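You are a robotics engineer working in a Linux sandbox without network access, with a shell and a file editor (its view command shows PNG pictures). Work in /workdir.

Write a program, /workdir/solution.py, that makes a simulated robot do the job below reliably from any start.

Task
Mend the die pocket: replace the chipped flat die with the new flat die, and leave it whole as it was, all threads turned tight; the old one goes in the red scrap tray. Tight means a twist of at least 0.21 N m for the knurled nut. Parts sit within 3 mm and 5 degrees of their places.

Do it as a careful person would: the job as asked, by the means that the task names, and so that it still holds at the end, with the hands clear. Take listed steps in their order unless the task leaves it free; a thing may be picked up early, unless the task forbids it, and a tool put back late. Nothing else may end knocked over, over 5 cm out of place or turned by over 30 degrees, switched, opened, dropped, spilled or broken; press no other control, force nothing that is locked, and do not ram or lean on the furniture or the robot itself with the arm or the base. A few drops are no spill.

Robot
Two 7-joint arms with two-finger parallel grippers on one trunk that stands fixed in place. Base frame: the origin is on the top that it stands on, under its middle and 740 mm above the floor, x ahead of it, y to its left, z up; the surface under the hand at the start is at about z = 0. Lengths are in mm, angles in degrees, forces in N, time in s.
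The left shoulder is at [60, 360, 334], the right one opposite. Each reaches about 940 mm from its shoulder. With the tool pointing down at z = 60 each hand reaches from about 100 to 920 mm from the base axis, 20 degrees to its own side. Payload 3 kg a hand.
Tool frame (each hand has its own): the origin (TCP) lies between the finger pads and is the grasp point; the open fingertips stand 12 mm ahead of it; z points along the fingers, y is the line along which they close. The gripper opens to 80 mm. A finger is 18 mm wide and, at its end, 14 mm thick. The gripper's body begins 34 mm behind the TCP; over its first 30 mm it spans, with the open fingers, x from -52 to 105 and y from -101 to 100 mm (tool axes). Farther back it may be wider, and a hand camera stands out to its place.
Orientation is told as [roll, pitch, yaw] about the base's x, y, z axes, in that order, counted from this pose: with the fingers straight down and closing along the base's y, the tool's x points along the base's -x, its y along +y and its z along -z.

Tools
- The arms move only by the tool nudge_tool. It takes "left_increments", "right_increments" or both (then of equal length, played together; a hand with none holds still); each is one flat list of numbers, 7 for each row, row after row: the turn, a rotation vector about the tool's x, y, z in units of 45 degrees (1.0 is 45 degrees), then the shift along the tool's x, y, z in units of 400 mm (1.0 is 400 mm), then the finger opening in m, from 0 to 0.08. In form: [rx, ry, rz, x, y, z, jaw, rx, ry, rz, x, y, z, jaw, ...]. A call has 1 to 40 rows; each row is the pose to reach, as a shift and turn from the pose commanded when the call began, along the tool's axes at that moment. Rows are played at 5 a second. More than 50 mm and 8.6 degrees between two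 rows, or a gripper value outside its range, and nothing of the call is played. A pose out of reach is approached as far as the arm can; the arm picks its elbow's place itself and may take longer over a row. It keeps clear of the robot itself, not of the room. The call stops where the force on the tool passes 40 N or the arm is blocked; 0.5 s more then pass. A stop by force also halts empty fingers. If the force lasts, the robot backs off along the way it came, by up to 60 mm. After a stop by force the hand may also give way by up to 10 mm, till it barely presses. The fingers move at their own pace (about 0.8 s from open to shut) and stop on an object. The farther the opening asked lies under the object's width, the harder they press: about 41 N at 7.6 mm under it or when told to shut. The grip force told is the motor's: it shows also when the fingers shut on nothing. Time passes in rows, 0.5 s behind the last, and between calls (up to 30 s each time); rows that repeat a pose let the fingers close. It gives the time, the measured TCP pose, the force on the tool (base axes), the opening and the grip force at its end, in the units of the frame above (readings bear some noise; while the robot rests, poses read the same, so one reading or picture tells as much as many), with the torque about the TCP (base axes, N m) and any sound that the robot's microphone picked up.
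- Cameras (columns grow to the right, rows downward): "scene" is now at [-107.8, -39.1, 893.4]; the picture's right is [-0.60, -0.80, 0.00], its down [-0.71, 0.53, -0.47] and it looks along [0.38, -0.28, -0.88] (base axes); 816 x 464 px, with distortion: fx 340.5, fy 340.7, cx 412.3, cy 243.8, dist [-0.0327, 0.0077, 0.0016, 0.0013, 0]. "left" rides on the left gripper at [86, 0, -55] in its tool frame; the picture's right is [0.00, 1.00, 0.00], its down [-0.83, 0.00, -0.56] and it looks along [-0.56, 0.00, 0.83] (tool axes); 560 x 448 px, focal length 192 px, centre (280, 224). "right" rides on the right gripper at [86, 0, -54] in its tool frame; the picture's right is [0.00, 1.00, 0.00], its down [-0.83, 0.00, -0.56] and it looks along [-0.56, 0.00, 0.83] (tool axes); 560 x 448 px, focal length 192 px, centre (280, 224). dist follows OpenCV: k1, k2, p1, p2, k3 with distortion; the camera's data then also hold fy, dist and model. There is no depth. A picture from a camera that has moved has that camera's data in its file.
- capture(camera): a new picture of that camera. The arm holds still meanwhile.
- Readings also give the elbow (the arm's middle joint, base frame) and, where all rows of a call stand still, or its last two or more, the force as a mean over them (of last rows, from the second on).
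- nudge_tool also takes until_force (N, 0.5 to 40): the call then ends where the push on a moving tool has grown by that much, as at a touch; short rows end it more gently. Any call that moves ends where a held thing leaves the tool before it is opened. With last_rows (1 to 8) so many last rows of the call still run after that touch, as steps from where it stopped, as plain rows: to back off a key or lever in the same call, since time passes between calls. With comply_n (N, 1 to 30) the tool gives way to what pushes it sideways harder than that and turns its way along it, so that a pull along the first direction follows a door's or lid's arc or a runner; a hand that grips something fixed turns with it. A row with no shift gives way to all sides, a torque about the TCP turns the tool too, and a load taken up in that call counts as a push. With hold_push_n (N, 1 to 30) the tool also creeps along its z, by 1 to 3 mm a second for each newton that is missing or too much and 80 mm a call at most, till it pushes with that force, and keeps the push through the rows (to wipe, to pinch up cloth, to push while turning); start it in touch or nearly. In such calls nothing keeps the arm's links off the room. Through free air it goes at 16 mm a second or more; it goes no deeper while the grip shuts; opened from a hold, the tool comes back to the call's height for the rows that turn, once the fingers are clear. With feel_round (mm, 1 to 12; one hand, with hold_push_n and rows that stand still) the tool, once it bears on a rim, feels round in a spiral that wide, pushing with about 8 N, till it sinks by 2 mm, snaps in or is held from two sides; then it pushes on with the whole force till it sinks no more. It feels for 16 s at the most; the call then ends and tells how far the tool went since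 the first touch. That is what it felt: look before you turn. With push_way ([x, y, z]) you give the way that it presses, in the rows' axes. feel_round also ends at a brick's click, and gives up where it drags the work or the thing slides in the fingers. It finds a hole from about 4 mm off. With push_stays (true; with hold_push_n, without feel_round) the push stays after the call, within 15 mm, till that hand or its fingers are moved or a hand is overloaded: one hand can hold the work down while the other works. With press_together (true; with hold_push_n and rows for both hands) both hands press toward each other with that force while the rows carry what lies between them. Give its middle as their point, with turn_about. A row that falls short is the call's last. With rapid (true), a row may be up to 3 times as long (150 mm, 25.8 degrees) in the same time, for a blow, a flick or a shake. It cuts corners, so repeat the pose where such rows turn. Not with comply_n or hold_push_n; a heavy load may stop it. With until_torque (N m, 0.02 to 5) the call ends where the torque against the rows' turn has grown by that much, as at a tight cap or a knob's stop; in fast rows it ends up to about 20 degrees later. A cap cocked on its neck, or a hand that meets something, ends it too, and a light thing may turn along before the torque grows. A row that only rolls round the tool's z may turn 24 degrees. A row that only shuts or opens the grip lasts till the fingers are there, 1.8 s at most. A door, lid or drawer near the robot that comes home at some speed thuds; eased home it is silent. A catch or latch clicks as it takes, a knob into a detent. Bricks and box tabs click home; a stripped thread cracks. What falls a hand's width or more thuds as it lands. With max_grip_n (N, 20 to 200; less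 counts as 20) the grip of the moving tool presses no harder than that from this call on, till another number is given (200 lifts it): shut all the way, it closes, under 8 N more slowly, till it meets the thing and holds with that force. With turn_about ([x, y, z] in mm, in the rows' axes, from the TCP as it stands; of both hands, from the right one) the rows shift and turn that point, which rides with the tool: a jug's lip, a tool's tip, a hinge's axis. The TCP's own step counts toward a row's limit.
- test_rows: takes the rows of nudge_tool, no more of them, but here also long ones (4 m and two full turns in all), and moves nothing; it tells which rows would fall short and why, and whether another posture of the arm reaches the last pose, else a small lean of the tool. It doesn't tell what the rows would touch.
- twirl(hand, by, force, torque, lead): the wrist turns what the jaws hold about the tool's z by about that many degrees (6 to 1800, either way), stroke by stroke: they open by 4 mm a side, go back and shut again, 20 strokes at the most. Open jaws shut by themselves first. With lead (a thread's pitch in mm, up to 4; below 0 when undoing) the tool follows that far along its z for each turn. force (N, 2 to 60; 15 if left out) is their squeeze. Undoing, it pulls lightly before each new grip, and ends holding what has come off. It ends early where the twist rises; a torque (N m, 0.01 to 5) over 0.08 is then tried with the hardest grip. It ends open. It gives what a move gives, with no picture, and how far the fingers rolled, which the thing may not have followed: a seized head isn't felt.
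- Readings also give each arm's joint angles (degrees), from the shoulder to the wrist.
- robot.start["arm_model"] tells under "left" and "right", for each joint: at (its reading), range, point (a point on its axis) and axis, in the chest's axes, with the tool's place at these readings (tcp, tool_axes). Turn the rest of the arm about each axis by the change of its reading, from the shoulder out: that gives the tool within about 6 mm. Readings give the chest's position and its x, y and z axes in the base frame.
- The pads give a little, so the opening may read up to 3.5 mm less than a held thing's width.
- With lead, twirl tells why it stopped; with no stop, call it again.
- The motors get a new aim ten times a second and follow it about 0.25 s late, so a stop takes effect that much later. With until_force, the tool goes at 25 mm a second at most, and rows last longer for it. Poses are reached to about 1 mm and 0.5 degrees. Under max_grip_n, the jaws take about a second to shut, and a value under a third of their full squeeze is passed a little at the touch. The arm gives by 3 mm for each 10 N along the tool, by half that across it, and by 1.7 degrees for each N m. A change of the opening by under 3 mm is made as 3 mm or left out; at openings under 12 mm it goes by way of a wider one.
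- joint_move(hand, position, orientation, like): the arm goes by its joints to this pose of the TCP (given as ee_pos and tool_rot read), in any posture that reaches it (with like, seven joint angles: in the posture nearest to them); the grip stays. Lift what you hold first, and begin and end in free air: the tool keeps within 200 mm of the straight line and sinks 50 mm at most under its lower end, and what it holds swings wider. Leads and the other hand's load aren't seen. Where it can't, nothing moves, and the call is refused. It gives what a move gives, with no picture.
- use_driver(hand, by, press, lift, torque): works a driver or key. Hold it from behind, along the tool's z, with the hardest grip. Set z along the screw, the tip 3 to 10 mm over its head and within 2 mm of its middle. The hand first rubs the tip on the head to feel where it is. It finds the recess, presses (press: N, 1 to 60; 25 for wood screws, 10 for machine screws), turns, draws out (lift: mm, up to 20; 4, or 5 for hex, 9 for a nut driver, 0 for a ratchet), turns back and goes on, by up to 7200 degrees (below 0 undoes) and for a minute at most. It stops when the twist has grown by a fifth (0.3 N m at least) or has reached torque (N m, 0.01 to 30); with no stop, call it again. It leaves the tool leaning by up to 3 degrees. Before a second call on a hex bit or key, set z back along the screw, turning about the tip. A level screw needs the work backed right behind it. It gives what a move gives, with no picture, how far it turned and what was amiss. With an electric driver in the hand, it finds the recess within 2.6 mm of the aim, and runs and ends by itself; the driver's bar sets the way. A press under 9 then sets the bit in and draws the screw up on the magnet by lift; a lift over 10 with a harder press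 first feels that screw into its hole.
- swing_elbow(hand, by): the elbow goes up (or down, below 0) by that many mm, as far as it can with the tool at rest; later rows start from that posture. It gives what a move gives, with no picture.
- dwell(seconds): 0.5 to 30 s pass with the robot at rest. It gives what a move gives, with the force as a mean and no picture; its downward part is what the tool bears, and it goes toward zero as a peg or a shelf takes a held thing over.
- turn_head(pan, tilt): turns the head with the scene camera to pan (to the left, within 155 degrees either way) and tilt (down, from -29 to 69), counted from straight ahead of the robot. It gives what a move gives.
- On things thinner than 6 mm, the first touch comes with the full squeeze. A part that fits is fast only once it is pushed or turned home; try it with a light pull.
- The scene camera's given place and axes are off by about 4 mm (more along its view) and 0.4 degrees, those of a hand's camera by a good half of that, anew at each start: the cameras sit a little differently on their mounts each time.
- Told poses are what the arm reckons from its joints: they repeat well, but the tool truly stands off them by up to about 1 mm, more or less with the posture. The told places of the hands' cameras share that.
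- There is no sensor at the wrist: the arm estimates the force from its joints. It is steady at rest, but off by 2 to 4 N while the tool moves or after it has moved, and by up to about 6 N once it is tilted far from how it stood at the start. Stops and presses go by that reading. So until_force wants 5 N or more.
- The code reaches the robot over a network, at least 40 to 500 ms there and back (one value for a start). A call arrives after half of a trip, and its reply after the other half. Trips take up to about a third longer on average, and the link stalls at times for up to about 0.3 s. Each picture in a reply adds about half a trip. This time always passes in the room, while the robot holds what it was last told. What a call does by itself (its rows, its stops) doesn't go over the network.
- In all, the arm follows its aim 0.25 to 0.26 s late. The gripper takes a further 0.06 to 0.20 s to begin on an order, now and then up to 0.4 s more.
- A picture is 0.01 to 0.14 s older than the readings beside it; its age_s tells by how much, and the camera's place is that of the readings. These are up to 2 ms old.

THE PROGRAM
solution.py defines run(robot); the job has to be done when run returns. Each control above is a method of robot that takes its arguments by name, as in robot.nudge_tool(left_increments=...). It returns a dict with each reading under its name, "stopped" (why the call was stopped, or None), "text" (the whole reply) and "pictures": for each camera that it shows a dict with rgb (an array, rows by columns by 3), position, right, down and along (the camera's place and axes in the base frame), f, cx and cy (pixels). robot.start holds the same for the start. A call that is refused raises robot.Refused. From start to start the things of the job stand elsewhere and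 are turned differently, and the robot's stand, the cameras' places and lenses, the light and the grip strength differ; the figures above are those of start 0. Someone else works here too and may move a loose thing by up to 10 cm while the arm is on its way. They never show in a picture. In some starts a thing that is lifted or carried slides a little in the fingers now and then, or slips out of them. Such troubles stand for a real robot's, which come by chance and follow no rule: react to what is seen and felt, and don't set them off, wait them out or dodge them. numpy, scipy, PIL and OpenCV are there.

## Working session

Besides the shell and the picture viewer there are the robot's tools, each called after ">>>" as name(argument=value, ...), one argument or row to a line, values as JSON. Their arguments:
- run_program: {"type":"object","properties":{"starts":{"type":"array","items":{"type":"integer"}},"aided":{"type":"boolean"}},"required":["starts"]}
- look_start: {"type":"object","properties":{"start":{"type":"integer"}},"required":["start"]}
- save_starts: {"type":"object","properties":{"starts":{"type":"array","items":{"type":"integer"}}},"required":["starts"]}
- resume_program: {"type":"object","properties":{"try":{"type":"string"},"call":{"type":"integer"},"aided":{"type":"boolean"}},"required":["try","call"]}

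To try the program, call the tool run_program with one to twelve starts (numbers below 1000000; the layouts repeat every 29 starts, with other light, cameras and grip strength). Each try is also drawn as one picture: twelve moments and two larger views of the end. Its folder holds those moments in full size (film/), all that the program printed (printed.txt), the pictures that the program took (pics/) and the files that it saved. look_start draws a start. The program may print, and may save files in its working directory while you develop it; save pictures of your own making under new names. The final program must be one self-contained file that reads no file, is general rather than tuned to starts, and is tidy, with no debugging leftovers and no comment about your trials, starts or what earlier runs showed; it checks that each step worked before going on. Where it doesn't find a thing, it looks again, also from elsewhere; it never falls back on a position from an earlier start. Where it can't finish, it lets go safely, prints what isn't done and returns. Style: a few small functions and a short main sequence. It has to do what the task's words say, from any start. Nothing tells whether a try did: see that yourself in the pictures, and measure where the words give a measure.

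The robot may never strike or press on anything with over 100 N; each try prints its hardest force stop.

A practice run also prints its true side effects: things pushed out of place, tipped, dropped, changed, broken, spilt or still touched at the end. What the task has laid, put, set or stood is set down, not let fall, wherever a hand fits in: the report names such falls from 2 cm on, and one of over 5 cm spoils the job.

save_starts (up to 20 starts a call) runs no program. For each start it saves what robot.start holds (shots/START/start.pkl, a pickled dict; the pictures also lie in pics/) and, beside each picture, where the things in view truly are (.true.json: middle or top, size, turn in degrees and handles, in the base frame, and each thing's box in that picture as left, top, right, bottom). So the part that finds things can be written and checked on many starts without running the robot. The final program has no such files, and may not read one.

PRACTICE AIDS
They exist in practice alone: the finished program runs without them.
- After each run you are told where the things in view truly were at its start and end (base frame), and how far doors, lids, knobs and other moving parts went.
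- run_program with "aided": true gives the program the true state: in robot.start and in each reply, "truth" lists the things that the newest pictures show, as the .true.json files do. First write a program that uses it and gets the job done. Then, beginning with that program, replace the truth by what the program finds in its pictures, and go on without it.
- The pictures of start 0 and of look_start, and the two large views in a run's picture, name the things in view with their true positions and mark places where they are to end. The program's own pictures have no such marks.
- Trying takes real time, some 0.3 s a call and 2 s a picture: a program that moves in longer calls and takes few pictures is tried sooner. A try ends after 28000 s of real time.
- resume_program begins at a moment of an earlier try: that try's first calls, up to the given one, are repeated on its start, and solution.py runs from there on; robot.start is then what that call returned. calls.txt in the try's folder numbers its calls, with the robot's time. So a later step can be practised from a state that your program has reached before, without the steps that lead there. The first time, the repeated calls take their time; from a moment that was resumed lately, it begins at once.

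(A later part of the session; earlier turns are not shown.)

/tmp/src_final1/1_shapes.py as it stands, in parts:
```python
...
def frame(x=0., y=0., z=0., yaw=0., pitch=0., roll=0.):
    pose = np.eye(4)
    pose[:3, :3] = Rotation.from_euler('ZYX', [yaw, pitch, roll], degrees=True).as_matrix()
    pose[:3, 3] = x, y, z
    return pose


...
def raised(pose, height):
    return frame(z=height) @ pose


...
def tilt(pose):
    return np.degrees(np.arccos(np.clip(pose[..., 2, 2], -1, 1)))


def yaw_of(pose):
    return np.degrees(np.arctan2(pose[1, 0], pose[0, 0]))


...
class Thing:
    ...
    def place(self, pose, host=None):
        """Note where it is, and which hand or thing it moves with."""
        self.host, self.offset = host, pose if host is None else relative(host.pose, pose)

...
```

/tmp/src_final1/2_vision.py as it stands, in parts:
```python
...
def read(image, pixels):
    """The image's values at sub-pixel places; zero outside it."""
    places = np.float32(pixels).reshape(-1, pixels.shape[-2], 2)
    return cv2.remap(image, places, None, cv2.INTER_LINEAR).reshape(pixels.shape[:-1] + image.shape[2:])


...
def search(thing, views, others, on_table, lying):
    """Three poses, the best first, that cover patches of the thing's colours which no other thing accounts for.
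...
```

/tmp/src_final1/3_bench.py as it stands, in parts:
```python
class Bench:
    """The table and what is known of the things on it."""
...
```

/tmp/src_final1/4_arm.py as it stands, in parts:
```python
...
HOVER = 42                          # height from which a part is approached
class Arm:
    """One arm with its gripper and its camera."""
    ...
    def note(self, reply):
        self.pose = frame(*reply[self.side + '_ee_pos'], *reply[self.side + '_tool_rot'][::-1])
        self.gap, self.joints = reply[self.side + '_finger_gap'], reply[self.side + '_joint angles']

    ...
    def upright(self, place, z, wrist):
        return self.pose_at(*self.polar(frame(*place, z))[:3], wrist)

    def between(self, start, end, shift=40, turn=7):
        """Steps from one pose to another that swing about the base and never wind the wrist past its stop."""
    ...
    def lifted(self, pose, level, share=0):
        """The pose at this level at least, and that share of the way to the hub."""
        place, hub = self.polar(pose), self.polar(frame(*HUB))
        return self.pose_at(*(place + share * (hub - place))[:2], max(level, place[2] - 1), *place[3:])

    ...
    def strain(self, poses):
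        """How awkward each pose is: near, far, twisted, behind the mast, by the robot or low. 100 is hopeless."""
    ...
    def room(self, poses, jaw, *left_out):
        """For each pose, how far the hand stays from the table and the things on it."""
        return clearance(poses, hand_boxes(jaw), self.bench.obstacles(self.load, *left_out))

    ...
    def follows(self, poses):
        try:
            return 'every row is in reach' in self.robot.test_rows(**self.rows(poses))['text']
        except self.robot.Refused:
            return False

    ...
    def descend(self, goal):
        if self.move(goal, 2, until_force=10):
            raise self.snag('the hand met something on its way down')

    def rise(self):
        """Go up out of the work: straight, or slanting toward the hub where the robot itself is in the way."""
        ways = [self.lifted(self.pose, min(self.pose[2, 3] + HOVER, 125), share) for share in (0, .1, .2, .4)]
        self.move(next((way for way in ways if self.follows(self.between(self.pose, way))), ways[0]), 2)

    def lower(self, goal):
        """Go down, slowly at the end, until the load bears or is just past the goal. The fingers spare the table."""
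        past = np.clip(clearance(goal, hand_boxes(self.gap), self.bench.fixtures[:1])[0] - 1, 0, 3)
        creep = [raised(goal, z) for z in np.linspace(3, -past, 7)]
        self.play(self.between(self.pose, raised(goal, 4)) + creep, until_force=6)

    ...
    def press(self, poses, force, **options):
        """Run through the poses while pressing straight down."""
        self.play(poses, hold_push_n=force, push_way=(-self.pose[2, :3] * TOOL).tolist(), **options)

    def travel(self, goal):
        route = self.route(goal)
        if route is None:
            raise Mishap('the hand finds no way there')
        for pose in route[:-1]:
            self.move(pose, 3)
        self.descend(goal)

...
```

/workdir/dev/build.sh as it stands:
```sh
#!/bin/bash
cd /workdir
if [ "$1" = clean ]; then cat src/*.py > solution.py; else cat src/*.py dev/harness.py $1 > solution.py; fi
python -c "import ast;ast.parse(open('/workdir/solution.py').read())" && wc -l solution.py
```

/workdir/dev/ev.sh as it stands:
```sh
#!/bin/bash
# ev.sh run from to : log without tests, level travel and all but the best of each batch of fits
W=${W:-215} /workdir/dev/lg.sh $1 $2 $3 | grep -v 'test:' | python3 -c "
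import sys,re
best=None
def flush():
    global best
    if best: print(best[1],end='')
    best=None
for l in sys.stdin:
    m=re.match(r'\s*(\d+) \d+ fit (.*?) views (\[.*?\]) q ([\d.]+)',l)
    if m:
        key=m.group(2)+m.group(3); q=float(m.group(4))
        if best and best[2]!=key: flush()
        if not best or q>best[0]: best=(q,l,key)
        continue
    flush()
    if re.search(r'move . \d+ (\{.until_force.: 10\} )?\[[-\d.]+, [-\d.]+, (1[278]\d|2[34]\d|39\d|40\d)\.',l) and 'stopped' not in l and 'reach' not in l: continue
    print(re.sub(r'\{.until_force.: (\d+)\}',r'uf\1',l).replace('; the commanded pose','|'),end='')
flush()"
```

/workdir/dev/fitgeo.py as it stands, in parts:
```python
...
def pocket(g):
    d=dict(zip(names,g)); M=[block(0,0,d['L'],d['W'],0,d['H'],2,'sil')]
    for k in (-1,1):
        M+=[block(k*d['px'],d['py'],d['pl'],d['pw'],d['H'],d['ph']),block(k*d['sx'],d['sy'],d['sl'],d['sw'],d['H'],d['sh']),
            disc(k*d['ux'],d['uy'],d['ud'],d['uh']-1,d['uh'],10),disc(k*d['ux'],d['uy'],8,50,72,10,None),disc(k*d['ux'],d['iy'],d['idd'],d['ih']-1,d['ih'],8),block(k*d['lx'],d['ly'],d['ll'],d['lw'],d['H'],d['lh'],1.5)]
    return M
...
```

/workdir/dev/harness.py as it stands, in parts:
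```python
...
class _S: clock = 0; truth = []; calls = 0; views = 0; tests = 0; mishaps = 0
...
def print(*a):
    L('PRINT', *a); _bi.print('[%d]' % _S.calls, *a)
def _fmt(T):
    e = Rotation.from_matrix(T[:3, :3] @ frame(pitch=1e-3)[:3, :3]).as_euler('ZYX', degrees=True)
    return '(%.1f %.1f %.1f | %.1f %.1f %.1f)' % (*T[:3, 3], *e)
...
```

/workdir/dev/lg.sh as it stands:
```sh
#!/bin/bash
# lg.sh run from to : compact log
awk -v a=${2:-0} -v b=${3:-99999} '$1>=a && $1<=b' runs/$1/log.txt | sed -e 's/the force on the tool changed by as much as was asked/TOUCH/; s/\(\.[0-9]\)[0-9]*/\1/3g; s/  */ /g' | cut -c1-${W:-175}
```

```bash
cd /workdir && W=260 dev/ev.sh 057_start289 250 2700 | grep -E "DRAG|hold_push|PRINT|fit new|JOINT|uf6|reach" | sed -e "s/'push_way[^}]*//; s/left hand out of reach, approached as far as the arm can/OOR/" | cut -c1-215 | head -70
```

```text
 364 557 move l 3 uf10 [47.9, -222.7, 95.0] [0.1, -29.9, -88.5] F [0.0, 1.3, 0.3] Mz 0.2 gap 0.0 35.2 J 99 31 3 117 113 -8 -103 OOR: row 3 (row 3: the arm would meet the robot's body; short by
 365 558 PRINT Trying again: the hand does not get there.
 369 562 fit new die views [38] q 0.54 (65.8 -239.0 17.0 | -21.0 0.0 0.0) moved [0.9 1.2 0. ] ERR [ 0.8 1. -0. ] yaw -1.0 tilt 0 
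 395 596 fit new die views [39, 40, 41, 42] q 0.60 (64.7 -240.1 17.0 | -20.1 0.0 0.0) moved [-0.1 0.2 0. ] ERR [-0.3 -0.1 -0. ] yaw -0.1 tilt 0 
 395 596 DRAG new die
 518 682 move l 3 uf10 [62.5, -215.9, 102.6] [-0.2, -29.8, -86.9] F [0.4, 0.1, 0.7] Mz 0.2 gap 0.0 34.2 J 102 28 -1 121 106 -6 -94 OOR: row 2 (row 2: the arm would meet the robot's body; short
 519 683 PRINT Trying again: the hand does not get there.
 523 687 fit new die views [43] q 0.54 (65.8 -239.2 17.0 | -21.0 0.0 0.0) moved [1.1 0.8 0. ] ERR [ 0.8 0.8 -0. ] yaw -1.0 tilt 0 
 553 729 fit new die views [44, 45, 46, 47] q 0.56 (64.6 -240.4 16.7 | -19.6 -0.4 -0.3) moved [-0.2 -0.4 -0.3] ERR [-0.4 -0.4 -0.3] yaw 0.4 tilt 0 
 553 729 DRAG new die
 677 815 move l 3 uf10 [49.9, -222.7, 96.2] [0.2, -29.8, -88.6] F [0.4, 2.0, -0.1] Mz 0.2 gap 0.0 34.9 J 99 30 3 118 110 -8 -100 OOR: row 3 (row 3: the arm would meet the robot's body; short b
 678 816 PRINT Trying again: the hand does not get there.
 682 820 fit new die views [48] q 0.57 (65.8 -239.3 17.0 | -21.2 0.0 0.0) moved [1.2 1.1 0. ] ERR [ 0.8 0.7 -0. ] yaw -1.2 tilt 0 
 708 854 fit new die views [49, 50, 51, 52] q 0.58 (64.6 -240.1 17.0 | -20.2 0.0 0.0) moved [0. 0.2 0. ] ERR [-0.4 -0.1 -0. ] yaw -0.2 tilt 0 
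 708 854 DRAG new die
 831 942 move l 3 uf10 [54.7, -218.8, 98.4] [-0.3, -29.9, -87.8] F [-0.2, 1.8, 0.2] Mz 0.3 gap 0.0 34.1 J 101 30 -0 119 109 -7 -97 OOR: row 3 (row 3: the arm would meet the robot's body; short
 832 943 PRINT Trying again: the hand does not get there.
 836 947 fit new die views [53] q 0.54 (65.6 -239.0 17.0 | -21.0 0.0 0.0) moved [1. 1.2 0. ] ERR [ 0.6 1. -0. ] yaw -1.0 tilt 0 
 868 988 fit new die views [54, 55, 56, 57] q 0.58 (64.4 -239.9 17.0 | -19.9 0.0 -0.0) moved [-0.2 0.2 0. ] ERR [-0.6 0.1 -0. ] yaw 0.1 tilt 0 
 868 988 DRAG new die
 991 1074 move l 3 uf10 [57.2, -218.0, 99.6] [0.3, -30.1, -87.6] F [0.1, 0.6, 0.3] Mz 0.2 gap 0.0 34.7 J 102 30 -1 119 112 -7 -100 OOR: row 3 (row 3: the arm would meet the robot's body; short
 992 1075 PRINT Trying again: the hand does not get there.
 996 1079 fit new die views [58] q 0.52 (65.8 -238.8 17.0 | -21.1 0.0 0.0) moved [1.4 1.1 0. ] ERR [ 0.8 1.2 -0. ] yaw -1.1 tilt 0 
1028 1118 fit new die views [59, 60, 61, 62] q 0.59 (64.8 -239.9 16.6 | -20.1 -0.2 1.3) moved [ 0.4 0. -0.4] ERR [-0.2 0.1 -0.4] yaw -0.1 tilt 0 
1028 1118 DRAG new die
1152 1205 move l 3 uf10 [53.3, -221.2, 97.7] [0.1, -30.0, -88.1] F [-0.6, 1.8, 0.1] Mz 0.3 gap 0.0 34.8 J 100 30 1 118 110 -7 -99 OOR: row 3 (row 3: the arm would meet the robot's body; short 
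1153 1206 PRINT Trying again: the hand does not get there.
1157 1210 fit new die views [63] q 0.54 (65.8 -239.2 17.0 | -21.3 0.0 0.0) moved [1. 0.9 0. ] ERR [ 0.8 0.8 -0. ] yaw -1.3 tilt 0 
1183 1244 fit new die views [64, 65, 66, 67] q 0.58 (65.0 -240.0 17.0 | -20.2 0.0 -0.0) moved [0.2 0.1 0. ] ERR [-0. 0. -0.] yaw -0.2 tilt 0 
1183 1244 DRAG new die
1306 1330 move l 3 uf10 [56.9, -218.6, 99.7] [-0.1, -29.9, -87.6] F [1.5, 1.9, 0.8] Mz 0.2 gap 0.0 34.7 J 102 29 -1 120 108 -7 -96 OOR: row 3 (row 3: the arm would meet the robot's body; short
1307 1331 PRINT Trying again: the hand does not get there.
1311 1334 fit new die views [68] q 0.54 (66.0 -239.1 17.0 | -21.2 0.0 0.0) moved [1. 0.8 0. ] ERR [ 1. 0.9 -0. ] yaw -1.2 tilt 0 
1343 1375 fit new die views [69, 70, 71, 72] q 0.54 (64.7 -240.0 17.0 | -20.1 0.0 0.0) moved [-0.3 -0.1 0. ] ERR [-0.3 -0. -0. ] yaw -0.1 tilt 0 
1343 1375 DRAG new die
1467 1460 move l 3 uf10 [54.3, -219.9, 98.8] [0.2, -29.9, -87.8] F [0.6, 2.8, -0.3] Mz 0.1 gap 0.0 34.0 J 100 30 1 118 111 -8 -100 OOR: row 3 (row 3: the arm would meet the robot's body; short
1468 1461 PRINT Trying again: the hand does not get there.
1472 1464 fit new die views [73] q 0.52 (65.9 -239.4 17.0 | -20.7 0.0 0.0) moved [1.2 0.7 0. ] ERR [ 0.9 0.6 -0. ] yaw -0.7 tilt 0 
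1504 1506 fit new die views [74, 75, 76, 77] q 0.60 (64.5 -239.7 17.0 | -20.1 0.0 0.0) moved [-0.1 0.3 0. ] ERR [-0.5 0.3 -0. ] yaw -0.1 tilt 0 
1504 1506 DRAG new die
1630 1593 move l 3 uf10 [62.3, -215.7, 102.7] [-0.1, -30.0, -86.9] F [-1.0, 3.5, 0.8] Mz 0.3 gap 0.0 34.7 J 103 28 -2 120 107 -6 -95 OOR: row 2 (row 2: the arm would meet the robot's body; sho
1631 1595 PRINT Trying again: the hand does not get there.
1635 1598 fit new die views [78] q 0.56 (65.9 -239.3 17.0 | -21.1 0.0 0.0) moved [1.4 0.4 0. ] ERR [ 0.9 0.7 -0. ] yaw -1.1 tilt 0 
1649 1622 move l 15 [95.9, -185.7, 124.5] [0.1, 0.3, -81.7] F [1.3, 1.5, -0.1] Mz 0.2 gap 28.2 0.0 J 115 21 -28 127 17 35 -7 OOR: row 15 (row 15: the arm would meet the other arm; short by 5.0 mm and 5.0 deg
1649 1622 PRINT Trying again: the hand does not get there.
1653 1626 fit new die views [80] q 0.68 (65.5 -240.3 17.0 | -20.3 0.0 0.0) moved [ 1. -0.5 0. ] ERR [ 0.5 -0.3 -0. ] yaw -0.3 tilt 0 
1672 1653 fit new die views [81, 82, 83, 84] q 0.62 (65.3 -239.9 17.0 | -20.3 0.0 -0.0) moved [-0.7 1.6 0. ] ERR [ 0.3 0.1 -0. ] yaw -0.3 tilt 0 
1672 1653 DRAG new die
1804 1751 PRINT Trying again: stopped in row 3 (left hand): the arm was blocked (arm near the robot's body)| is now the measured one.
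1808 1754 fit new die views [85] q 0.57 (65.4 -239.1 17.0 | -21.1 0.0 -0.0) moved [0.1 0.9 0. ] ERR [ 0.4 0.9 -0. ] yaw -1.1 tilt 0 
1834 1792 fit new die views [86, 87, 88, 89] q 0.65 (64.7 -240.3 16.9 | -20.3 0.2 -0.1) moved [-0.7 -0.4 -0.1] ERR [-0.3 -0.3 -0.1] yaw -0.3 tilt 0 
1839 1819 JOINT_MOVE [55.9, -15.2, 1.6, 146.9, 0.5, 48.0, -45.4] 
1839 1819 DRAG new die
1962 1894 PRINT Trying again: stopped in row 5 (left hand): the arm was blocked (arm near the robot's body)| is now the measured one.
1966 1897 fit new die views [90] q 0.55 (65.5 -239.0 17.0 | -20.8 0.0 0.0) moved [0.8 1.3 0. ] ERR [ 0.5 1. -0. ] yaw -0.8 tilt 0 
1985 1922 fit new die views [91, 92, 93, 94] q 0.59 (64.6 -240.0 17.0 | -20.3 0.0 0.0) moved [-0. 0.2 0. ] ERR [-0.4 -0. -0. ] yaw -0.3 tilt 0 
1993 1952 JOINT_MOVE [55.8, -15.0, 1.6, 146.6, 0.3, 48.6, -45.3] 
1993 1952 DRAG new die
2116 2025 PRINT Trying again: stopped in row 5 (left hand): the arm was blocked (arm near the robot's body)| is now the measured one.
2120 2029 fit new die views [95] q 0.59 (66.0 -239.5 17.0 | -21.2 0.0 -0.0) moved [1.4 0.5 0. ] ERR [ 1. 0.5 -0. ] yaw -1.2 tilt 0 
2139 2054 fit new die views [96, 97, 98, 99] q 0.60 (65.1 -240.3 17.0 | -20.5 0.0 0.0) moved [ 0.4 -0.2 0. ] ERR [ 0.1 -0.3 -0. ] yaw -0.5 tilt 0 
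2139 2054 DRAG new die
2271 2150 PRINT Trying again: stopped in row 3 (left hand): the arm was blocked (forearm on the robot's body)| is now the measured one.
2275 2153 fit new die views [100] q 0.60 (65.3 -239.5 17.0 | -20.9 0.0 0.0) moved [0.3 0.8 0. ] ERR [ 0.3 0.5 -0. ] yaw -0.9 tilt 0 
2294 2178 fit new die views [101, 102, 103, 104] q 0.58 (64.5 -240.3 17.0 | -20.1 0.0 0.0) moved [-0.5 -0. 0. ] ERR [-0.5 -0.3 -0. ] yaw -0.1 tilt 0 
2302 2208 JOINT_MOVE [55.7, -15.1, 1.7, 146.7, 0.7, 48.3, -45.6] 
2302 2208 DRAG new die
2425 2282 PRINT Trying again: stopped in row 5 (left hand): the arm was blocked (arm near the robot's body)| is now the measured one.
2429 2286 fit new die views [105] q 0.55 (65.3 -238.9 17.0 | -21.0 0.0 -0.0) moved [0.8 1.4 0. ] ERR [ 0.3 1.1 -0. ] yaw -1.0 tilt 0 
2448 2311 fit new die views [106, 107, 108, 109] q 0.59 (64.9 -240.3 17.0 | -20.2 0.0 0.0) moved [ 0.4 -0. 0. ] ERR [-0.1 -0.3 -0. ] yaw -0.2 tilt 0 
```

```bash
cd /workdir && for r in 057_start7017 057_start289 057_start347 057_start376 057_start405 057_start434 048_start7017 048_start289 048_start318; do echo "== $r"; python3 - $r <<'E'
import sys,re
ls=open(f'runs/{sys.argv[1]}/log.txt').read().split('\n')
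on=False
def short(l):
    m=re.search(r'(\[[^\]]*\]) (\[[^\]]*\]) F .* J ((?:-?\d+ ){7})(.*)',l)
    return l[:5]+' '+m.group(1)+m.group(2)+' J '+m.group(3)+m.group(4)[:60].replace('stopped in row','st').replace('left hand','').replace('right hand','R') if m else l
prev='';n=0
for l in ls:
    if ' DRAG ' in l: on=True
    if on and 'hold_push' in l:
        print(' from',short(prev)[:75]); print('   to',short(l)); on=False
    elif on and 'PRINT' in l:
        n+=1
        if n<3: print(' FAIL',short(prev)[:85])
        on=False
    if ' move ' in l: prev=l
E
done
```

```text
== 057_start7017
 FAIL  565  [58.1, -218.3, 100.0][0.0, -30.0, -87.4] J 102 29 -1 119 110 -7 -98   out of re
 FAIL  833  [43.1, -223.6, 112.9][-0.1, -30.2, -89.2] J 101 26 -17 134 -41 -12 41 st 5 (): 
 from  985  [33.7, -228.7, 48.4][-0.4, -29.8, -89.9] J 76 40 26 126 52 -22 -52 st
   to  986  [133.0, -228.6, 48.2][0.0, -30.4, -90.1] J 61 40 29 128 40 -20 -53 
 from 1273  [171.8, -256.3, 47.5][0.0, -15.2, -135.4] J 64 38 15 115 11 21 -70 st
   to 1274  [302.3, -331.3, 45.3][-0.1, 0.1, -135.1] J 68 55 4 78 -4 48 -62 
== 057_start289
 FAIL  364  [47.9, -222.7, 95.0][0.1, -29.9, -88.5] J 99 31 3 117 113 -8 -103   out of reac
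 FAIL  518  [62.5, -215.9, 102.6][-0.2, -29.8, -86.9] J 102 28 -1 121 106 -6 -94   out of r
 from 2725  [32.5, -227.8, 48.9][-0.3, -29.8, -90.0] J 76 40 26 126 53 -22 -53 st
   to 2726  [133.3, -228.5, 49.0][-0.1, -30.2, -89.7] J 61 40 29 128 41 -20 -54 
 from 2829  [175.0, -259.8, 48.0][0.1, -15.0, -135.0] J 65 38 14 114 12 22 -70 st
   to 2830  [304.4, -334.6, 46.0][-0.3, -0.1, -134.9] J 67 56 5 76 -5 49 -62 
== 057_start347
 FAIL  377  [126.6, -179.4, 125.6][-0.4, -27.9, -69.1] J 110 21 -17 140 51 -8 -26   out of 
 from  520  [34.1, -228.5, 49.0][0.0, -30.1, -75.2] J 72 35 15 119 -106 13 110 st
   to  521  [133.0, -227.6, 48.9][-0.2, -30.1, -74.7] J 63 37 13 116 -112 6 108 
 from  627  [167.8, -253.1, 48.1][0.2, -15.0, -135.3] J 64 37 15 116 11 20 -70 st
   to  628  [298.3, -327.8, 46.1][0.0, 0.1, -134.8] J 68 54 3 80 -4 47 -62 
== 057_start376
 FAIL  378  [39.5, -225.9, 89.8][0.4, -30.1, -74.7] J 121 33 -36 130 -49 -11 70 st 3 (): th
 from  536  [33.8, -228.9, 52.3][-19.8, -29.7, -75.1] J 89 34 8 115 124 6 -109 st
   to  537  [130.9, -200.3, 44.8][-0.1, -0.4, -75.1] J 110 35 -26 122 30 29 -13 
 from  677  [57.5, -221.1, 49.2][-0.1, -30.0, -89.6] J 69 40 31 128 52 -24 -56 st
   to  678  [208.0, -221.0, 46.5][-0.1, 0.0, -90.3] J 103 39 -27 114 31 34 -35 
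== 057_start405
 from  371  [33.1, -227.8, 48.6][-0.1, -30.4, -89.7] J 75 40 28 126 53 -24 -53 st
   to  372  [133.8, -228.5, 48.4][-0.2, -29.9, -90.1] J 61 40 29 128 42 -19 -55 
 from  474  [172.6, -254.7, 47.7][0.2, -15.2, -134.9] J 68 37 11 115 17 21 -74 st
   to  475  [300.3, -328.9, 45.7][-0.2, 0.0, -135.1] J 69 54 2 79 -2 47 -63 
== 057_start434
 FAIL  376  [54.5, -220.1, 98.0][0.3, -29.8, -73.4] J 120 30 -35 133 -44 -10 65 st 3 (): th
 from  540  [33.8, -229.2, 49.2][0.1, -30.2, -75.0] J 72 35 15 119 -106 13 110 st
   to  541  [133.5, -229.4, 48.8][0.0, -30.3, -75.0] J 63 37 13 116 -112 6 107 
 from  656  [165.0, -253.9, 48.1][0.0, -14.9, -135.4] J 64 37 15 116 11 21 -70 st
   to  657  [203.5, -280.0, 47.4][0.0, -10.2, -134.9] J 68 41 9 106 6 28 -66 st 17 (): the force on the tool passed 
== 048_start7017
 from  374  [34.8, -228.6, 48.3][0.3, -30.1, -90.6] J 76 40 26 126 52 -23 -52 st 
   to  375  [131.0, -228.6, 48.2][-0.5, -30.3, -89.9] J 60 40 30 128 40 -20 -53 
 from  478  [172.1, -259.5, 47.5][-0.1, -14.9, -135.4] J 63 38 16 114 9 22 -69 st
   to  479  [194.1, -274.5, 47.1][0.0, -12.3, -134.9] J 65 40 12 108 6 26 -67 st 13 (): the force on the tool passed 
 from  574  [188.6, -269.9, 50.9][-19.7, -15.1, -150.0] J 30 70 59 87 -40 69 -58 
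   to  575  [287.8, -296.9, 45.3][0.0, 0.0, -150.0] J 33 63 49 87 -55 56 -52 
== 048_start289
 FAIL  368  [146.9, -163.6, 124.5][0.2, -26.2, -83.7] J 73 17 12 145 24 -9 -25 st 12 (): th
 FAIL  512  [40.4, -224.3, 91.9][0.1, -30.0, -89.2] J 99 32 2 115 119 -8 -109 st 3 (): the 
 from  611  [144.4, -235.0, 48.0][0.2, -15.1, -135.1] J 88 34 -5 118 41 23 -88 st
   to  612  [184.4, -249.7, 47.6][-0.1, -10.6, -134.8] J 89 38 -10 112 33 28 -83 st 17 (): the force on the tool passed 
== 048_start318
 from  361  [36.3, -66.2, 34.2][0.3, -15.0, 119.8] J 29 40 54 138 -43 40 -121 st 
   to  362  [123.4, -17.0, 32.0][-0.1, 0.0, 120.0] J 24 27 43 151 -65 20 -113 
 from  552  [33.1, -229.0, 49.0][-0.1, -30.1, -89.9] J 43 47 43 120 -113 20 87 st
   to  553  [131.9, -229.7, 48.9][-0.5, -30.2, -89.9] J 36 47 38 117 -112 12 77 
 from  665  [164.9, -253.9, 48.1][0.3, -15.1, -134.8] J 64 37 15 116 11 20 -69 st
   to  666  [292.6, -329.1, 46.1][-0.4, 0.1, -135.3] J 68 54 5 79 -5 48 -61 
```

```bash
cd /workdir && f() { W=400 dev/lg.sh $1 $2 $3 | grep -E "move|JOINT|DRAG|PRINT" | sed -e "s/{'hold_push[^}]*}/HP/; s/{'until_force': \([0-9]*\)}/uf\1/; s/ F \[.*\] Mz.* J / J /; s/left hand out of reach, approached as far as the arm can/OOR/; s/; the commanded.*//" | cut -c1-${4:-170}; }; echo 289fail; f 057_start289 330 372 220; echo 289ok; f 057_start289 2596 2727; echo 405ok; f 057_start405 235 372; echo 7017ok;  f 057_start7017 850 986
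```

```text
289fail
 362 548 move l 2 [302.1, 129.4, 125.1] [0.2, 0.6, -90.0] J 98 -17 -63 166 -37 27 -21 
 363 552 move l 12 [102.0, -194.9, 124.6] [-0.2, -29.9, -83.0] J 120 24 -24 129 99 1 -81 
 364 557 move l 3 uf10 [47.9, -222.7, 95.0] [0.1, -29.9, -88.5] J 99 31 3 117 113 -8 -103 OOR: row 3 (row 3: the arm would meet the robot's body; short by 17.0 mm and 1.0 degrees)
 365 558 PRINT Trying again: the hand does not get there.
 367 560 move l 1 [47.6, -223.6, 125.1] [0.3, -30.0, -88.6] J 83 29 21 116 113 -16 -108 
 368 562 move l 2 [47.9, -223.2, 124.6] [0.1, -29.9, -88.5] J 82 29 21 116 113 -16 -109 
 369 562 fit new die views [38] q 0.54 (65.8 -239.0 17.0 | -21.0 0.0 0.0) moved [0.9 1.2 0. ] ERR [ 0.8 1. -0. ] yaw -1.0 tilt 0 
289ok
2597 2437 move l 13 [139.9, -137.0, 125.5] [0.2, -0.3, -171.1] J 65 14 15 137 -6 30 -86 
2601 2442 move l 13 [140.1, -138.5, 124.9] [0.1, 0.0, 99.3] J 52 15 27 136 -13 31 -170 
2602 2442 fit new die views [111, 112, 113, 114] q 0.61 (64.6 -240.1 17.0 | -20.2 0.0 0.0) moved [-0.4 0.3 0. ] ERR [-0.4 -0.1 -0. ] yaw -0.2 tilt 0 
2602 2442 fit new die views [111, 112, 113, 114] q 0.61 (64.6 -240.0 17.0 | -20.2 0.0 0.0) moved [-0.3 0.3 0. ] ERR [-0.4 -0. -0. ] yaw -0.2 tilt 0 
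2602 2442 fit new die views [111, 112, 113, 114] q 0.09 (46.8 -227.2 17.0 | -90.7 -0.0 180.0) moved [ 3. -1.5 0. ] ERR [-18.2 12.8 0. ] yaw -70.7 tilt 0 
2602 2442 fit new die views [111, 112, 113, 114] q 0.08 (34.5 -231.9 17.0 | -81.0 -0.0 180.0) moved [-9.3 -6.2 0. ] ERR [-30.5 8.1 0. ] yaw -61.0 tilt 0 
2602 2442 fit new die views [111, 112, 113, 114] q 0.26 (499.1 283.9 17.0 | 161.8 -0.0 180.0) moved [-8.4 -2.6 0. ] ERR [434.1 523.9 0. ] yaw -178.2 tilt 0 
2602 2442 fit new die views [111, 112, 113, 114] q 0.25 (511.9 279.4 17.0 | 164.9 -0.0 180.0) moved [ 4.4 -7.1 0. ] ERR [446.9 519.4 0. ] yaw -175.1 tilt 0 
2602 2442 fit new die views [111, 112, 113, 114] q 0.36 (11.4 -34.9 45.0 | 22.6 90.0 180.0) moved [-0.4 1.4 0. ] ERR [-53.6 205.1 28. ] yaw 42.6 tilt 0 
2602 2442 fit new die views [111, 112, 113, 114] q 0.16 (9.3 -30.3 45.0 | -0.6 90.0 180.0) moved [-2.4 6. 0. ] ERR [-55.7 209.7 28. ] yaw 19.4 tilt 0 
2602 2442 fit new die views [111, 112, 113, 114] q 0.05 (528.5 439.2 17.0 | 145.0 0.0 0.0) moved [ -7.4 -13.8 0. ] ERR [463.5 679.2 -0. ] yaw 165.0 tilt 0 
2602 2442 fit new die views [111, 112, 113, 114] q 0.14 (496.7 414.8 17.0 | 163.7 0.0 0.0) moved [-39.2 -38.3 0. ] ERR [431.7 654.8 -0. ] yaw -176.3 tilt 0 
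2602 2442 fit new die views [111, 112, 113, 114] q 0.59 (64.6 -240.0 16.9 | -20.0 -0.4 0.8) moved [-0.3 0.4 -0.1] ERR [-0.4 0. -0.1] yaw 0.0 tilt 0 
2602 2442 fit new die views [111, 112, 113, 114] q 0.60 (64.6 -239.9 16.8 | -19.9 -0.4 0.9) moved [-0.3 0.4 -0.2] ERR [-0.4 0.1 -0.2] yaw 0.1 tilt 0 
2602 2442 fit new die views [111, 112, 113, 114] q 0.11 (42.3 -222.3 121.6 | -95.2 -23.5 -176.5) moved [-1.5 3.4 -3.4] ERR [-22.7 17.7 104.6] yaw -75.2 tilt 0 
2602 2442 fit new die views [111, 112, 113, 114] q 0.16 (30.7 -226.3 104.6 | -113.8 5.5 -164.7) moved [-13.1 -0.6 -20.4] ERR [-34.3 13.7 87.6] yaw -93.8 tilt 0 
2602 2442 fit new die views [111, 112, 113, 114] q 0.35 (367.2 -16.5 80.0 | -54.8 28.4 174.5) moved [3.5 5.9 2.2] ERR [302.2 223.5 63. ] yaw -34.8 tilt 0 
2602 2442 fit new die views [111, 112, 113, 114] q 0.41 (383.5 2.1 75.9 | 41.0 28.5 58.3) moved [19.8 24.5 -1.8] ERR [318.5 242.1 58.9] yaw 61.0 tilt 0 
2602 2442 fit new die views [111, 112, 113, 114] q 0.54 (628.0 -599.8 34.0 | -130.8 -11.2 -11.9) moved [-4.2 -5.1 4.3] ERR [ 563. -359.8 17. ] yaw -110.8 tilt 0 
2602 2442 fit new die views [111, 112, 113, 114] q 0.52 (620.9 -615.4 39.4 | -155.9 -16.2 -37.5) moved [-11.3 -20.7 9.8] ERR [ 555.9 -375.4 22.4] yaw -135.9 tilt 0 
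2602 2442 fit new die views [111, 112, 113, 114] q 0.28 (341.5 162.1 77.8 | -30.6 0.5 -160.4) moved [-7. 7.1 -2.1] ERR [276.5 402.1 60.8] yaw -10.6 tilt 0 
2602 2442 fit new die views [111, 112, 113, 114] q 0.41 (332.1 175.2 79.1 | 26.6 9.4 -116.3) moved [-16.4 20.2 -0.7] ERR [267.1 415.2 62.1] yaw 46.6 tilt 0 
2602 2442 DRAG new die
2723 2526 move l 30 [102.1, -194.7, 124.9] [0.1, -30.2, -82.9] J 78 22 18 137 56 -14 -48 
2724 2530 move l 3 uf10 [34.2, -229.0, 87.0] [0.3, -29.8, -90.2] J 84 32 19 127 62 -16 -57 
2725 2534 move l 8 uf6 [32.5, -227.8, 48.9] [-0.3, -29.8, -90.0] J 76 40 26 126 53 -22 -53 stopped in row 6 (left hand): TOUCH
2726 2540 move l 26 HP [133.3, -228.5, 49.0] [-0.1, -30.2, -89.7] J 61 40 29 128 41 -20 -54 
405ok
 235 422 fit chipped die views [35] q 0.89 (175.2 -85.4 75.6 | -120.2 -0.1 -0.3) moved [-0.1 0.3 0.4] ERR [0.2 1.6 0.6] yaw -0.2 tilt 0 hold (0.3 -0.2 -12.2 | -0.5 -0.2 -
 238 424 move l 1 [175.3, -85.4, 125.4] [-0.3, 0.1, -119.7] J 115 10 -38 145 13 28 -54 
 239 427 move l 7 [299.6, 113.3, 123.8] [0.0, 0.2, -90.2] J 93 -12 -54 165 -25 24 -27 
 240 430 move l 2 uf10 [300.4, 112.2, 75.7] [0.0, 0.1, -89.6] J 100 6 -48 164 23 12 -60 
 241 430 fit chipped die views [36] q 0.91 (300.2 111.4 63.4 | -90.0 -0.6 -0.0) moved [ 0. -0.5 -0.1] ERR [-0.8 0.4 0.4] yaw -0.0 tilt 0 hold (0.8 -0.2 -12.3 | -0.4 -0.7 
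 241 430 fit scrap tray views [36] q 0.89 (301.1 129.4 13.0 | -90.1 0.0 0.0) moved [ 1.9 -1.6 0. ] ERR [ 1.1 -0.6 -0. ] yaw -0.1 tilt 0 
 242 432 move l 1 [300.9, 112.2, 74.8] [0.0, 0.6, -89.7] J 101 7 -49 164 22 13 -59 
 243 435 move l 8 uf6 [301.5, 112.0, 34.6] [0.0, 0.7, -89.6] J 84 18 -26 159 51 9 -81 stopped in row 8 (left hand): TOUCH
 244 437 move l 2 [301.4, 112.1, 34.4] [0.0, 0.6, -89.6] J 84 18 -26 159 52 9 -81 
 245 439 move l 2 [300.6, 112.1, 76.6] [0.0, 0.6, -89.6] J 104 7 -52 164 22 13 -59 
 246 439 fit scrap tray views [37] q 0.94 (300.8 129.4 13.0 | -90.2 0.0 0.0) moved [-0.4 -0. 0. ] ERR [ 0.8 -0.6 -0. ] yaw -0.2 tilt 0 
 246 439 fit chipped die views [37] q 0.87 (300.8 111.5 21.0 | -89.4 0.0 0.0) moved [0.1 0.1 0. ] ERR [-1.2 0.5 -0. ] yaw 0.6 tilt 0 
 246 439 DRAG new die
 368 476 move l 2 [301.4, 111.6, 125.4] [0.1, 0.5, -89.6] J 103 -15 -65 164 -33 26 -20 
 369 481 move l 11 [103.6, -194.8, 124.0] [0.2, -29.5, -83.0] J 84 21 10 140 41 -12 -33 
 370 486 move l 3 uf10 [32.3, -227.8, 88.1] [0.0, -30.0, -90.2] J 82 32 21 127 62 -17 -57 
 371 489 move l 8 uf6 [33.1, -227.8, 48.6] [-0.1, -30.4, -89.7] J 75 40 28 126 53 -24 -53 stopped in row 5 (left hand): TOUCH
 372 495 move l 26 HP [133.8, -228.5, 48.4] [-0.2, -29.9, -90.1] J 61 40 29 128 42 -19 -55 
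7017ok
 850 1093 move l 14 [102.0, -169.1, 124.9] [0.3, 0.2, -85.9] J 67 18 18 131 -10 33 7 
 854 1097 move l 13 [139.0, -136.8, 124.6] [0.1, -0.1, -170.7] J 49 15 31 137 -15 31 -79 
 858 1101 move l 13 [139.9, -136.3, 124.8] [0.0, 0.3, 98.7] J 34 19 45 136 -25 32 -163 
 859 1101 fit new die views [105, 106, 107, 108] q 0.55 (64.6 -240.0 17.0 | -20.4 0.0 0.0) moved [ 0.1 -0.1 0. ] ERR [-0.4 0. -0. ] yaw -0.4 tilt 0 
 859 1101 fit new die views [105, 106, 107, 108] q 0.55 (64.6 -239.9 17.0 | -20.3 0.0 0.0) moved [ 0.1 -0.1 0. ] ERR [-0.4 0.1 -0. ] yaw -0.3 tilt 0 
 859 1101 fit new die views [105, 106, 107, 108] q 0.07 (44.1 -224.6 17.0 | -94.6 -0.0 180.0) moved [ 1. -0.9 0. ] ERR [-20.9 15.4 0. ] yaw -74.6 tilt 0 
 859 1101 fit new die views [105, 106, 107, 108] q 0.06 (33.8 -219.5 17.0 | -82.8 -0.0 180.0) moved [-9.3 4.2 0. ] ERR [-31.2 20.5 0. ] yaw -62.8 tilt 0 
 859 1101 fit new die views [105, 106, 107, 108] q 0.18 (495.2 286.5 17.0 | 153.2 -0.0 -180.0) moved [3.8 6.3 0. ] ERR [430.2 526.5 0. ] yaw 173.2 tilt 0 
 859 1101 fit new die views [105, 106, 107, 108] q 0.31 (515.3 284.5 17.0 | 151.4 -0.0 -180.0) moved [23.8 4.3 0. ] ERR [450.3 524.5 0. ] yaw 171.4 tilt 0 
 859 1101 fit new die views [105, 106, 107, 108] q 0.05 (23.8 -13.7 17.0 | 50.3 -0.0 180.0) moved [0.8 2.8 0. ] ERR [-41.2 226.3 0. ] yaw 70.3 tilt 0 
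 859 1101 fit new die views [105, 106, 107, 108] q 0.20 (11.9 -7.4 17.0 | 49.6 -0.0 180.0) moved [-11.1 9.1 0. ] ERR [-53.1 232.6 0. ] yaw 69.6 tilt 0 
 859 1101 fit new die views [105, 106, 107, 108] q 0.52 (87.4 309.1 17.0 | 8.4 -0.0 -180.0) moved [-1.4 5.8 0. ] ERR [ 22.4 549.1 0. ] yaw 28.4 tilt 0 
 859 1101 fit new die views [105, 106, 107, 108] q 0.51 (87.6 309.0 17.0 | 8.3 -0.0 -180.0) moved [-1.2 5.7 0. ] ERR [ 22.6 549. 0. ] yaw 28.3 tilt 0 
 859 1101 fit new die views [105, 106, 107, 108] q 0.55 (64.3 -240.2 16.7 | -20.6 0.4 -0.6) moved [-0.1 -0.3 -0.3] ERR [-0.7 -0.2 -0.3] yaw -0.6 tilt 0 
 859 1101 fit new die views [105, 106, 107, 108] q 0.38 (63.3 -240.4 16.1 | -21.1 1.5 -1.7) moved [-1.2 -0.5 -0.9] ERR [-1.7 -0.4 -0.9] yaw -1.1 tilt 0 
 859 1101 fit new die views [105, 106, 107, 108] q 0.12 (41.7 -223.0 123.3 | -92.5 -24.9 -177.2) moved [-1.4 0.7 -1.6] ERR [-23.3 17. 106.3] yaw -72.5 tilt 0 
 859 1101 fit new die views [105, 106, 107, 108] q 0.14 (34.7 -218.2 112.9 | -98.3 -0.4 -174.5) moved [ -8.4 5.5 -12. ] ERR [-30.3 21.8 95.9] yaw -78.3 tilt 0 
 859 1101 fit new die views [105, 106, 107, 108] q 0.25 (341.0 -52.1 84.3 | 123.9 -35.8 18.2) moved [3.5 5.7 4.2] ERR [276. 187.9 67.3] yaw 143.9 tilt 0 
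 859 1101 fit new die views [105, 106, 107, 108] q 0.48 (326.3 -68.0 101.3 | 155.5 -34.7 150.2) moved [-11.2 -10.2 21.2] ERR [261.3 172. 84.3] yaw 175.5 tilt 0 
 859 1101 fit new die views [105, 106, 107, 108] q 0.48 (504.2 296.0 12.6 | -19.9 -2.3 -87.1) moved [-0. 1.3 -1.1] ERR [439.2 536. -4.4] yaw 0.1 tilt 0 
 859 1101 fit new die views [105, 106, 107, 108] q 0.55 (515.4 295.7 17.3 | -26.5 -3.1 -103.3) moved [11.1 1. 3.6] ERR [450.4 535.7 0.3] yaw -6.5 tilt 0 
 859 1101 fit new die views [105, 106, 107, 108] q 0.11 (24.6 -44.9 47.5 | 41.0 58.2 178.6) moved [ 2.9 -2.5 1.3] ERR [-40.4 195.1 30.5] yaw 61.0 tilt 0 
 859 1101 fit new die views [105, 106, 107, 108] q 0.10 (27.8 -36.4 48.8 | 41.7 64.5 -156.1) moved [6.1 6.1 2.6] ERR [-37.2 203.6 31.8] yaw 61.7 tilt 0 
 859 1101 DRAG new die
 983 1144 move l 30 [103.1, -195.4, 125.1] [0.0, -29.9, -82.5] J 84 21 10 139 42 -13 -34 
 984 1148 move l 3 uf10 [33.3, -227.6, 87.9] [0.1, -29.8, -90.2] J 84 32 19 128 61 -16 -56 
 985 1152 move l 8 uf6 [33.7, -228.7, 48.4] [-0.4, -29.8, -89.9] J 76 40 26 126 52 -22 -52 stopped in row 5 (left hand): TOUCH
 986 1157 move l 26 HP [133.0, -228.6, 48.2] [0.0, -30.4, -90.1] J 61 40 29 128 40 -20 -53 
```

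```bash
cd /workdir && cat > dev/p_elbow.py <<'E'
def _run(robot):
    bench = Bench(); bench.things = []; arm = Arm(robot, 'left', bench); arm.jaw = 0
    def say(t): print(t, _fmt(arm.pose), np.round(arm.joints))
    yaw = -90 if yaw_of(arm.pose) < -76 else -75
    touch = frame(33, -228.5, 46, yaw, -30)
    say('start')
    try:
        r = robot.swing_elbow(hand='left', by=-60); arm.note(r); say('swung %s' % r['left_elbow'])
        arm.descend(raised(touch, HOVER)); say('hover')
        arm.lower(touch); say('touch')
        arm.press([touch] * 5 + arm.between(touch, frame(100) @ touch, 5, 4), 6); say('dragged')
        arm.rise(); say('risen')
    except Mishap as e: say(str(e))
E
dev/build.sh dev/p_elbow.py; for r in "057_start376 370 378" "057_start434 368 376" "057_start347 370 378" "057_start7017 826 834"; do set -- $r; W=300 dev/lg.sh $1 $2 $3 | grep " move l" | sed -e "s/ F \[.*\] Mz.* J / J /" | cut -c1-200; echo; done
```

```text
1422 solution.py
 376 448 move l 2 [302.1, 129.5, 125.0] [-0.1, 0.0, -90.0] J 46 -10 -3 168 -1 22 -46 
 377 453 move l 12 [103.2, -195.7, 125.9] [-0.5, -29.7, -67.6] J 120 23 -38 140 -30 -9 51 
 378 458 move l 3 {'until_force': 10} [39.5, -225.9, 89.8] [0.4, -30.1, -74.7] J 121 33 -36 130 -49 -11 70 stopped in row 3 (left hand): the arm was blocked (arm near the robot's body); the commanded 

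 374 408 move l 2 [301.8, 112.6, 125.2] [0.5, 0.6, -89.8] J 95 -12 -56 165 -27 24 -25 
 375 414 move l 12 [103.4, -195.0, 127.0] [-0.3, -30.2, -67.7] J 122 24 -39 141 -27 -10 49 
 376 418 move l 3 {'until_force': 10} [54.5, -220.1, 98.0] [0.3, -29.8, -73.4] J 120 30 -35 133 -44 -10 65 stopped in row 3 (left hand): the arm was blocked (arm near the robot's body); the commanded 

 376 436 move l 2 [300.1, 130.2, 125.2] [-0.2, 0.5, -89.6] J 96 -17 -61 166 -35 27 -22 
 377 440 move l 12 [126.6, -179.4, 125.6] [-0.4, -27.9, -69.1] J 110 21 -17 140 51 -8 -26 left hand out of reach, approached as far as the arm can: row 12 (row 12: the arm would meet the robot's body;

 832 1070 move l 8 [102.8, -195.1, 259.8] [-0.1, -29.7, -82.7] J 64 -1 21 143 -6 8 8 
 833 1077 move l 5 {'until_force': 10} [43.1, -223.6, 112.9] [-0.1, -30.2, -89.2] J 101 26 -17 134 -41 -12 41 stopped in row 5 (left hand): the arm was blocked (arm near the robot's body); the command
```

>>> resume_program(
  try="057_start289",
  call=363,
  aided=true,
)

```text
start 289: the program ran to its end; ended at 559 s after 3 calls; force stops 0; side effects: none; picture: runs/058_start289/film.png
truly, at the start (base frame, mm): die pocket middle [181.0, -90.0, 37.0], turned -121.0 degrees; flat die middle [65.0, -240.0, 17.0], turned -20.0 degrees; die clamp middle [212.0, -70.0, 56.0], turned -121.0 degrees; die clamp middle [178.0, -127.0, 56.0], turned -121.0 degrees; knurled nut middle [211.0, -70.0, 70.0], turned -121.0 degrees; knurled nut middle [178.0, -127.0, 70.0], turned -121.0 degrees; chipped flat die middle [175.0, -87.0, 33.0], turned -121.0 degrees; red scrap tray top [300.0, 130.0, 4.0], turned -90.0 degrees; leaflet middle [543.0, -13.0, 133.0], turned -95.0 degrees; leaflet middle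 [841.0, -120.0, 133.0], turned 90.0 degrees; job card middle [820.0, -560.0, 0.0], turned 77.0 degrees; scrap tray middle [300.0, 130.0, 15.0], turned -90.0 degrees; job card middle [560.0, 320.0, 0.0], turned -103.0 degrees
truly, at the end (base frame, mm): die pocket middle [181.0, -90.0, 37.0], turned -120.0 degrees; knurled nut middle [310.0, -240.0, 8.0], turned -175.0 degrees; knurled nut middle [311.0, -151.0, 8.0], turned -79.0 degrees; chipped flat die middle [302.0, 130.0, 21.0], turned -90.0 degrees; scrap tray middle [300.0, 130.0, 15.0], turned -90.0 degrees
[0] start (102.2 -195.2 124.7 | -83.0 -29.9 -0.2) [120.  24. -24. 129.  99.   1. -81.]
[1] swung [-10.9, 169.9, 590.1] (102.3 -195.2 124.7 | -83.0 -29.9 -0.2) [120.  24. -24. 129.  98.   1. -81.]
[3] the hand does not get there (62.4 -215.6 103.2 | -87.2 -30.0 0.1) [104.  28.  -3. 121. 107.  -6. -94.]
calls 3 views 0 tests 0 clock 559 wall 203 cpu 1
```

```bash
cd /workdir && cat > dev/p_elbow.py <<'E'
def _run(robot):
    bench = Bench(); bench.things = []; arm = Arm(robot, 'left', bench); arm.jaw = 0
    def say(t): print(t[:90], _fmt(arm.pose), np.round(arm.joints))
    yaw = -90 if yaw_of(arm.pose) < -76 else -75
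    touch = frame(33, -228.5, 46, yaw, -30)
    say('start')
    try:
        for k in range(4):
            try: arm.descend(raised(touch, HOVER)); say('hover'); break
            except Mishap as e: say(str(e))
        arm.lower(touch); say('touch')
        arm.press([touch] * 5 + arm.between(touch, frame(100) @ touch, 5, 4), 6); say('dragged')
        arm.rise(); say('risen')
    except Mishap as e: say(str(e))
    robot.capture(camera='left')
    print([(t['name'], t.get('centre'), t.get('yaw'), t.get('tilt')) for t in _S.truth if t['name'] == 'flat die'])
E
dev/build.sh dev/p_elbow.py
```

```text
1425 solution.py
```

>>> resume_program(
  try="057_start289",
  call=363,
  aided=true,
)

```text
start 289: the program ran to its end; ended at 564 s after 6 calls; force stops 0; side effects: none; picture: runs/059_start289/film.png
truly, at the start (base frame, mm): die pocket middle [181.0, -90.0, 37.0], turned -121.0 degrees; flat die middle [65.0, -240.0, 17.0], turned -20.0 degrees; die clamp middle [212.0, -70.0, 56.0], turned -121.0 degrees; die clamp middle [178.0, -127.0, 56.0], turned -121.0 degrees; knurled nut middle [211.0, -70.0, 70.0], turned -121.0 degrees; knurled nut middle [178.0, -127.0, 70.0], turned -121.0 degrees; chipped flat die middle [175.0, -87.0, 33.0], turned -121.0 degrees; red scrap tray top [300.0, 130.0, 4.0], turned -90.0 degrees; leaflet middle [543.0, -13.0, 133.0], turned -95.0 degrees; leaflet middle [841.0, -120.0, 133.0], turned 90.0 degrees; job card middle [820.0, -560.0, 0.0], turned 77.0 degrees; scrap tray middle [300.0, 130.0, 15.0], turned -90.0 degrees; job card middle [560.0, 320.0, 0.0], turned -103.0 degrees
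truly, at the end (base frame, mm): die pocket middle [181.0, -90.0, 37.0], turned -120.0 degrees; flat die middle [65.0, -240.0, 17.0], turned -20.0 degrees; knurled nut middle [310.0, -240.0, 8.0], turned -175.0 degrees; knurled nut middle [311.0, -151.0, 8.0], turned -79.0 degrees; chipped flat die middle [302.0, 130.0, 21.0], turned -90.0 degrees
[0] start (102.2 -195.2 124.7 | -83.0 -29.9 -0.2) [120.  24. -24. 129.  99.   1. -81.]
[2] the hand does not get there (62.1 -215.9 102.5 | -87.4 -29.9 0.2) [102.  28.  -2. 120. 106.  -6. -95.]
[3] hover (32.9 -228.1 88.4 | -89.8 -30.0 0.0) [  98.   33.    4.  112.  126.  -10. -118.]
[5] the hand does not get there (32.8 -228.4 78.7 | -89.8 -30.0 -0.1) [ 100.   34.    1.  111.  127.   -8. -118.]
[6] [('flat die', [65.0, -240.0, 17.0], -20.0, 0)]
calls 6 views 0 tests 0 clock 563 wall 3 cpu 1
```

>>> resume_program(
  try="057_start434",
  call=375,
  aided=true,
)

```text
start 434: the program ran to its end; ended at 431 s after 6 calls; force stops 0; side effects: none; picture: runs/060_start434/film.png
truly, at the start (base frame, mm): die pocket middle [181.0, -90.0, 37.0], turned -121.0 degrees; flat die middle [65.0, -240.0, 17.0], turned -20.0 degrees; die clamp middle [212.0, -70.0, 56.0], turned -121.0 degrees; die clamp middle [178.0, -127.0, 56.0], turned -121.0 degrees; knurled nut middle [211.0, -70.0, 70.0], turned -121.0 degrees; knurled nut middle [178.0, -127.0, 70.0], turned -121.0 degrees; chipped flat die middle [175.0, -87.0, 33.0], turned -121.0 degrees; red scrap tray top [300.0, 130.0, 4.0], turned -90.0 degrees; leaflet middle [543.0, -13.0, 133.0], turned -95.0 degrees; job card middle [560.0, 320.0, 0.0], turned -103.0 degrees; leaflet middle [841.0, -120.0, 133.0], turned 90.0 degrees; job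 card middle [820.0, -560.0, 0.0], turned 77.0 degrees; scrap tray middle [300.0, 130.0, 15.0], turned -90.0 degrees
truly, at the end (base frame, mm): die pocket middle [181.0, -90.0, 37.0], turned -120.0 degrees; flat die middle [136.0, -240.0, 17.0], turned -21.0 degrees; die clamp middle [340.0, -29.0, 6.0], turned -150.0 degrees; die clamp middle [398.0, 360.0, 6.0], turned -90.0 degrees; knurled nut middle [310.0, -241.0, 8.0], turned -176.0 degrees; chipped flat die middle [302.0, 112.0, 21.0], turned -90.0 degrees; red scrap tray top [300.0, 130.0, 4.0], turned -90.0 degrees; scrap tray middle [300.0, 130.0, 15.0], turned -90.0 degrees
[0] start (103.5 -195.0 127.1 | -67.7 -30.2 -0.3) [122.  24. -39. 141. -27. -10.  49.]
[1] hover (33.0 -228.5 87.1 | -75.1 -29.7 0.2) [120.  33. -34. 128. -55. -10.  76.]
[2] touch (33.3 -228.4 49.2 | -75.5 -30.2 0.1) [  33.   56.   57.  123. -115.   40.   95.]
[3] dragged (133.7 -227.9 48.9 | -74.8 -30.2 -0.1) [  24.   54.   54.  121. -115.   32.   87.]
[5] risen (132.3 -227.7 89.2 | -74.8 -30.1 0.0) [  22.   49.   57.  124. -108.   31.   83.]
[6] [('flat die', [136.0, -240.0, 17.0], -21.0, 0)]
calls 6 views 0 tests 1 clock 431 wall 197 cpu 1
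```

```bash
cd /workdir && cat > dev/p_reach.py <<'E'
def _run(robot):
    bench = Bench(); bench.things = [bench.pocket, bench.new_die]; arm = Arm(robot, 'left', bench); arm.jaw = 0
    bench.pocket.place(frame(181, -90, 8, -121)); part = bench.new_die; part.place(frame(65, -240, 17, -20))
    arm.travel(arm.upright((200, -170), 125, -45))
    for along in (33, 0, -33):
        p = (part.pose @ frame(along))[:2, 3]
        cand = list(product(range(-180, 180, 15), (0, 15, 30, 45, -15, -30, -45), (0, 20, -20, 35, -35)))
        touches = np.array([frame(*p, 46, *a) for a in cand])
        costs = arm.strain(touches) + tilt(touches) + 1000 * (arm.room(touches, 0, part) < 2)
        out = []
        for k in np.argsort(costs)[:130]:
            t = touches[k]
            if costs[k] < 900 and arm.follows(arm.along([arm.pose, arm.lifted(t, 125, .2), raised(t, 42), t], 250, 60)):
                out.append('%s:%d' % (cand[k], costs[k]))
        print(along, 'min cost %d' % costs.min(), len(out), ' '.join(out[:30]).replace(', ', ','))
E
dev/build.sh dev/p_reach.py
```

```text
1424 solution.py
```

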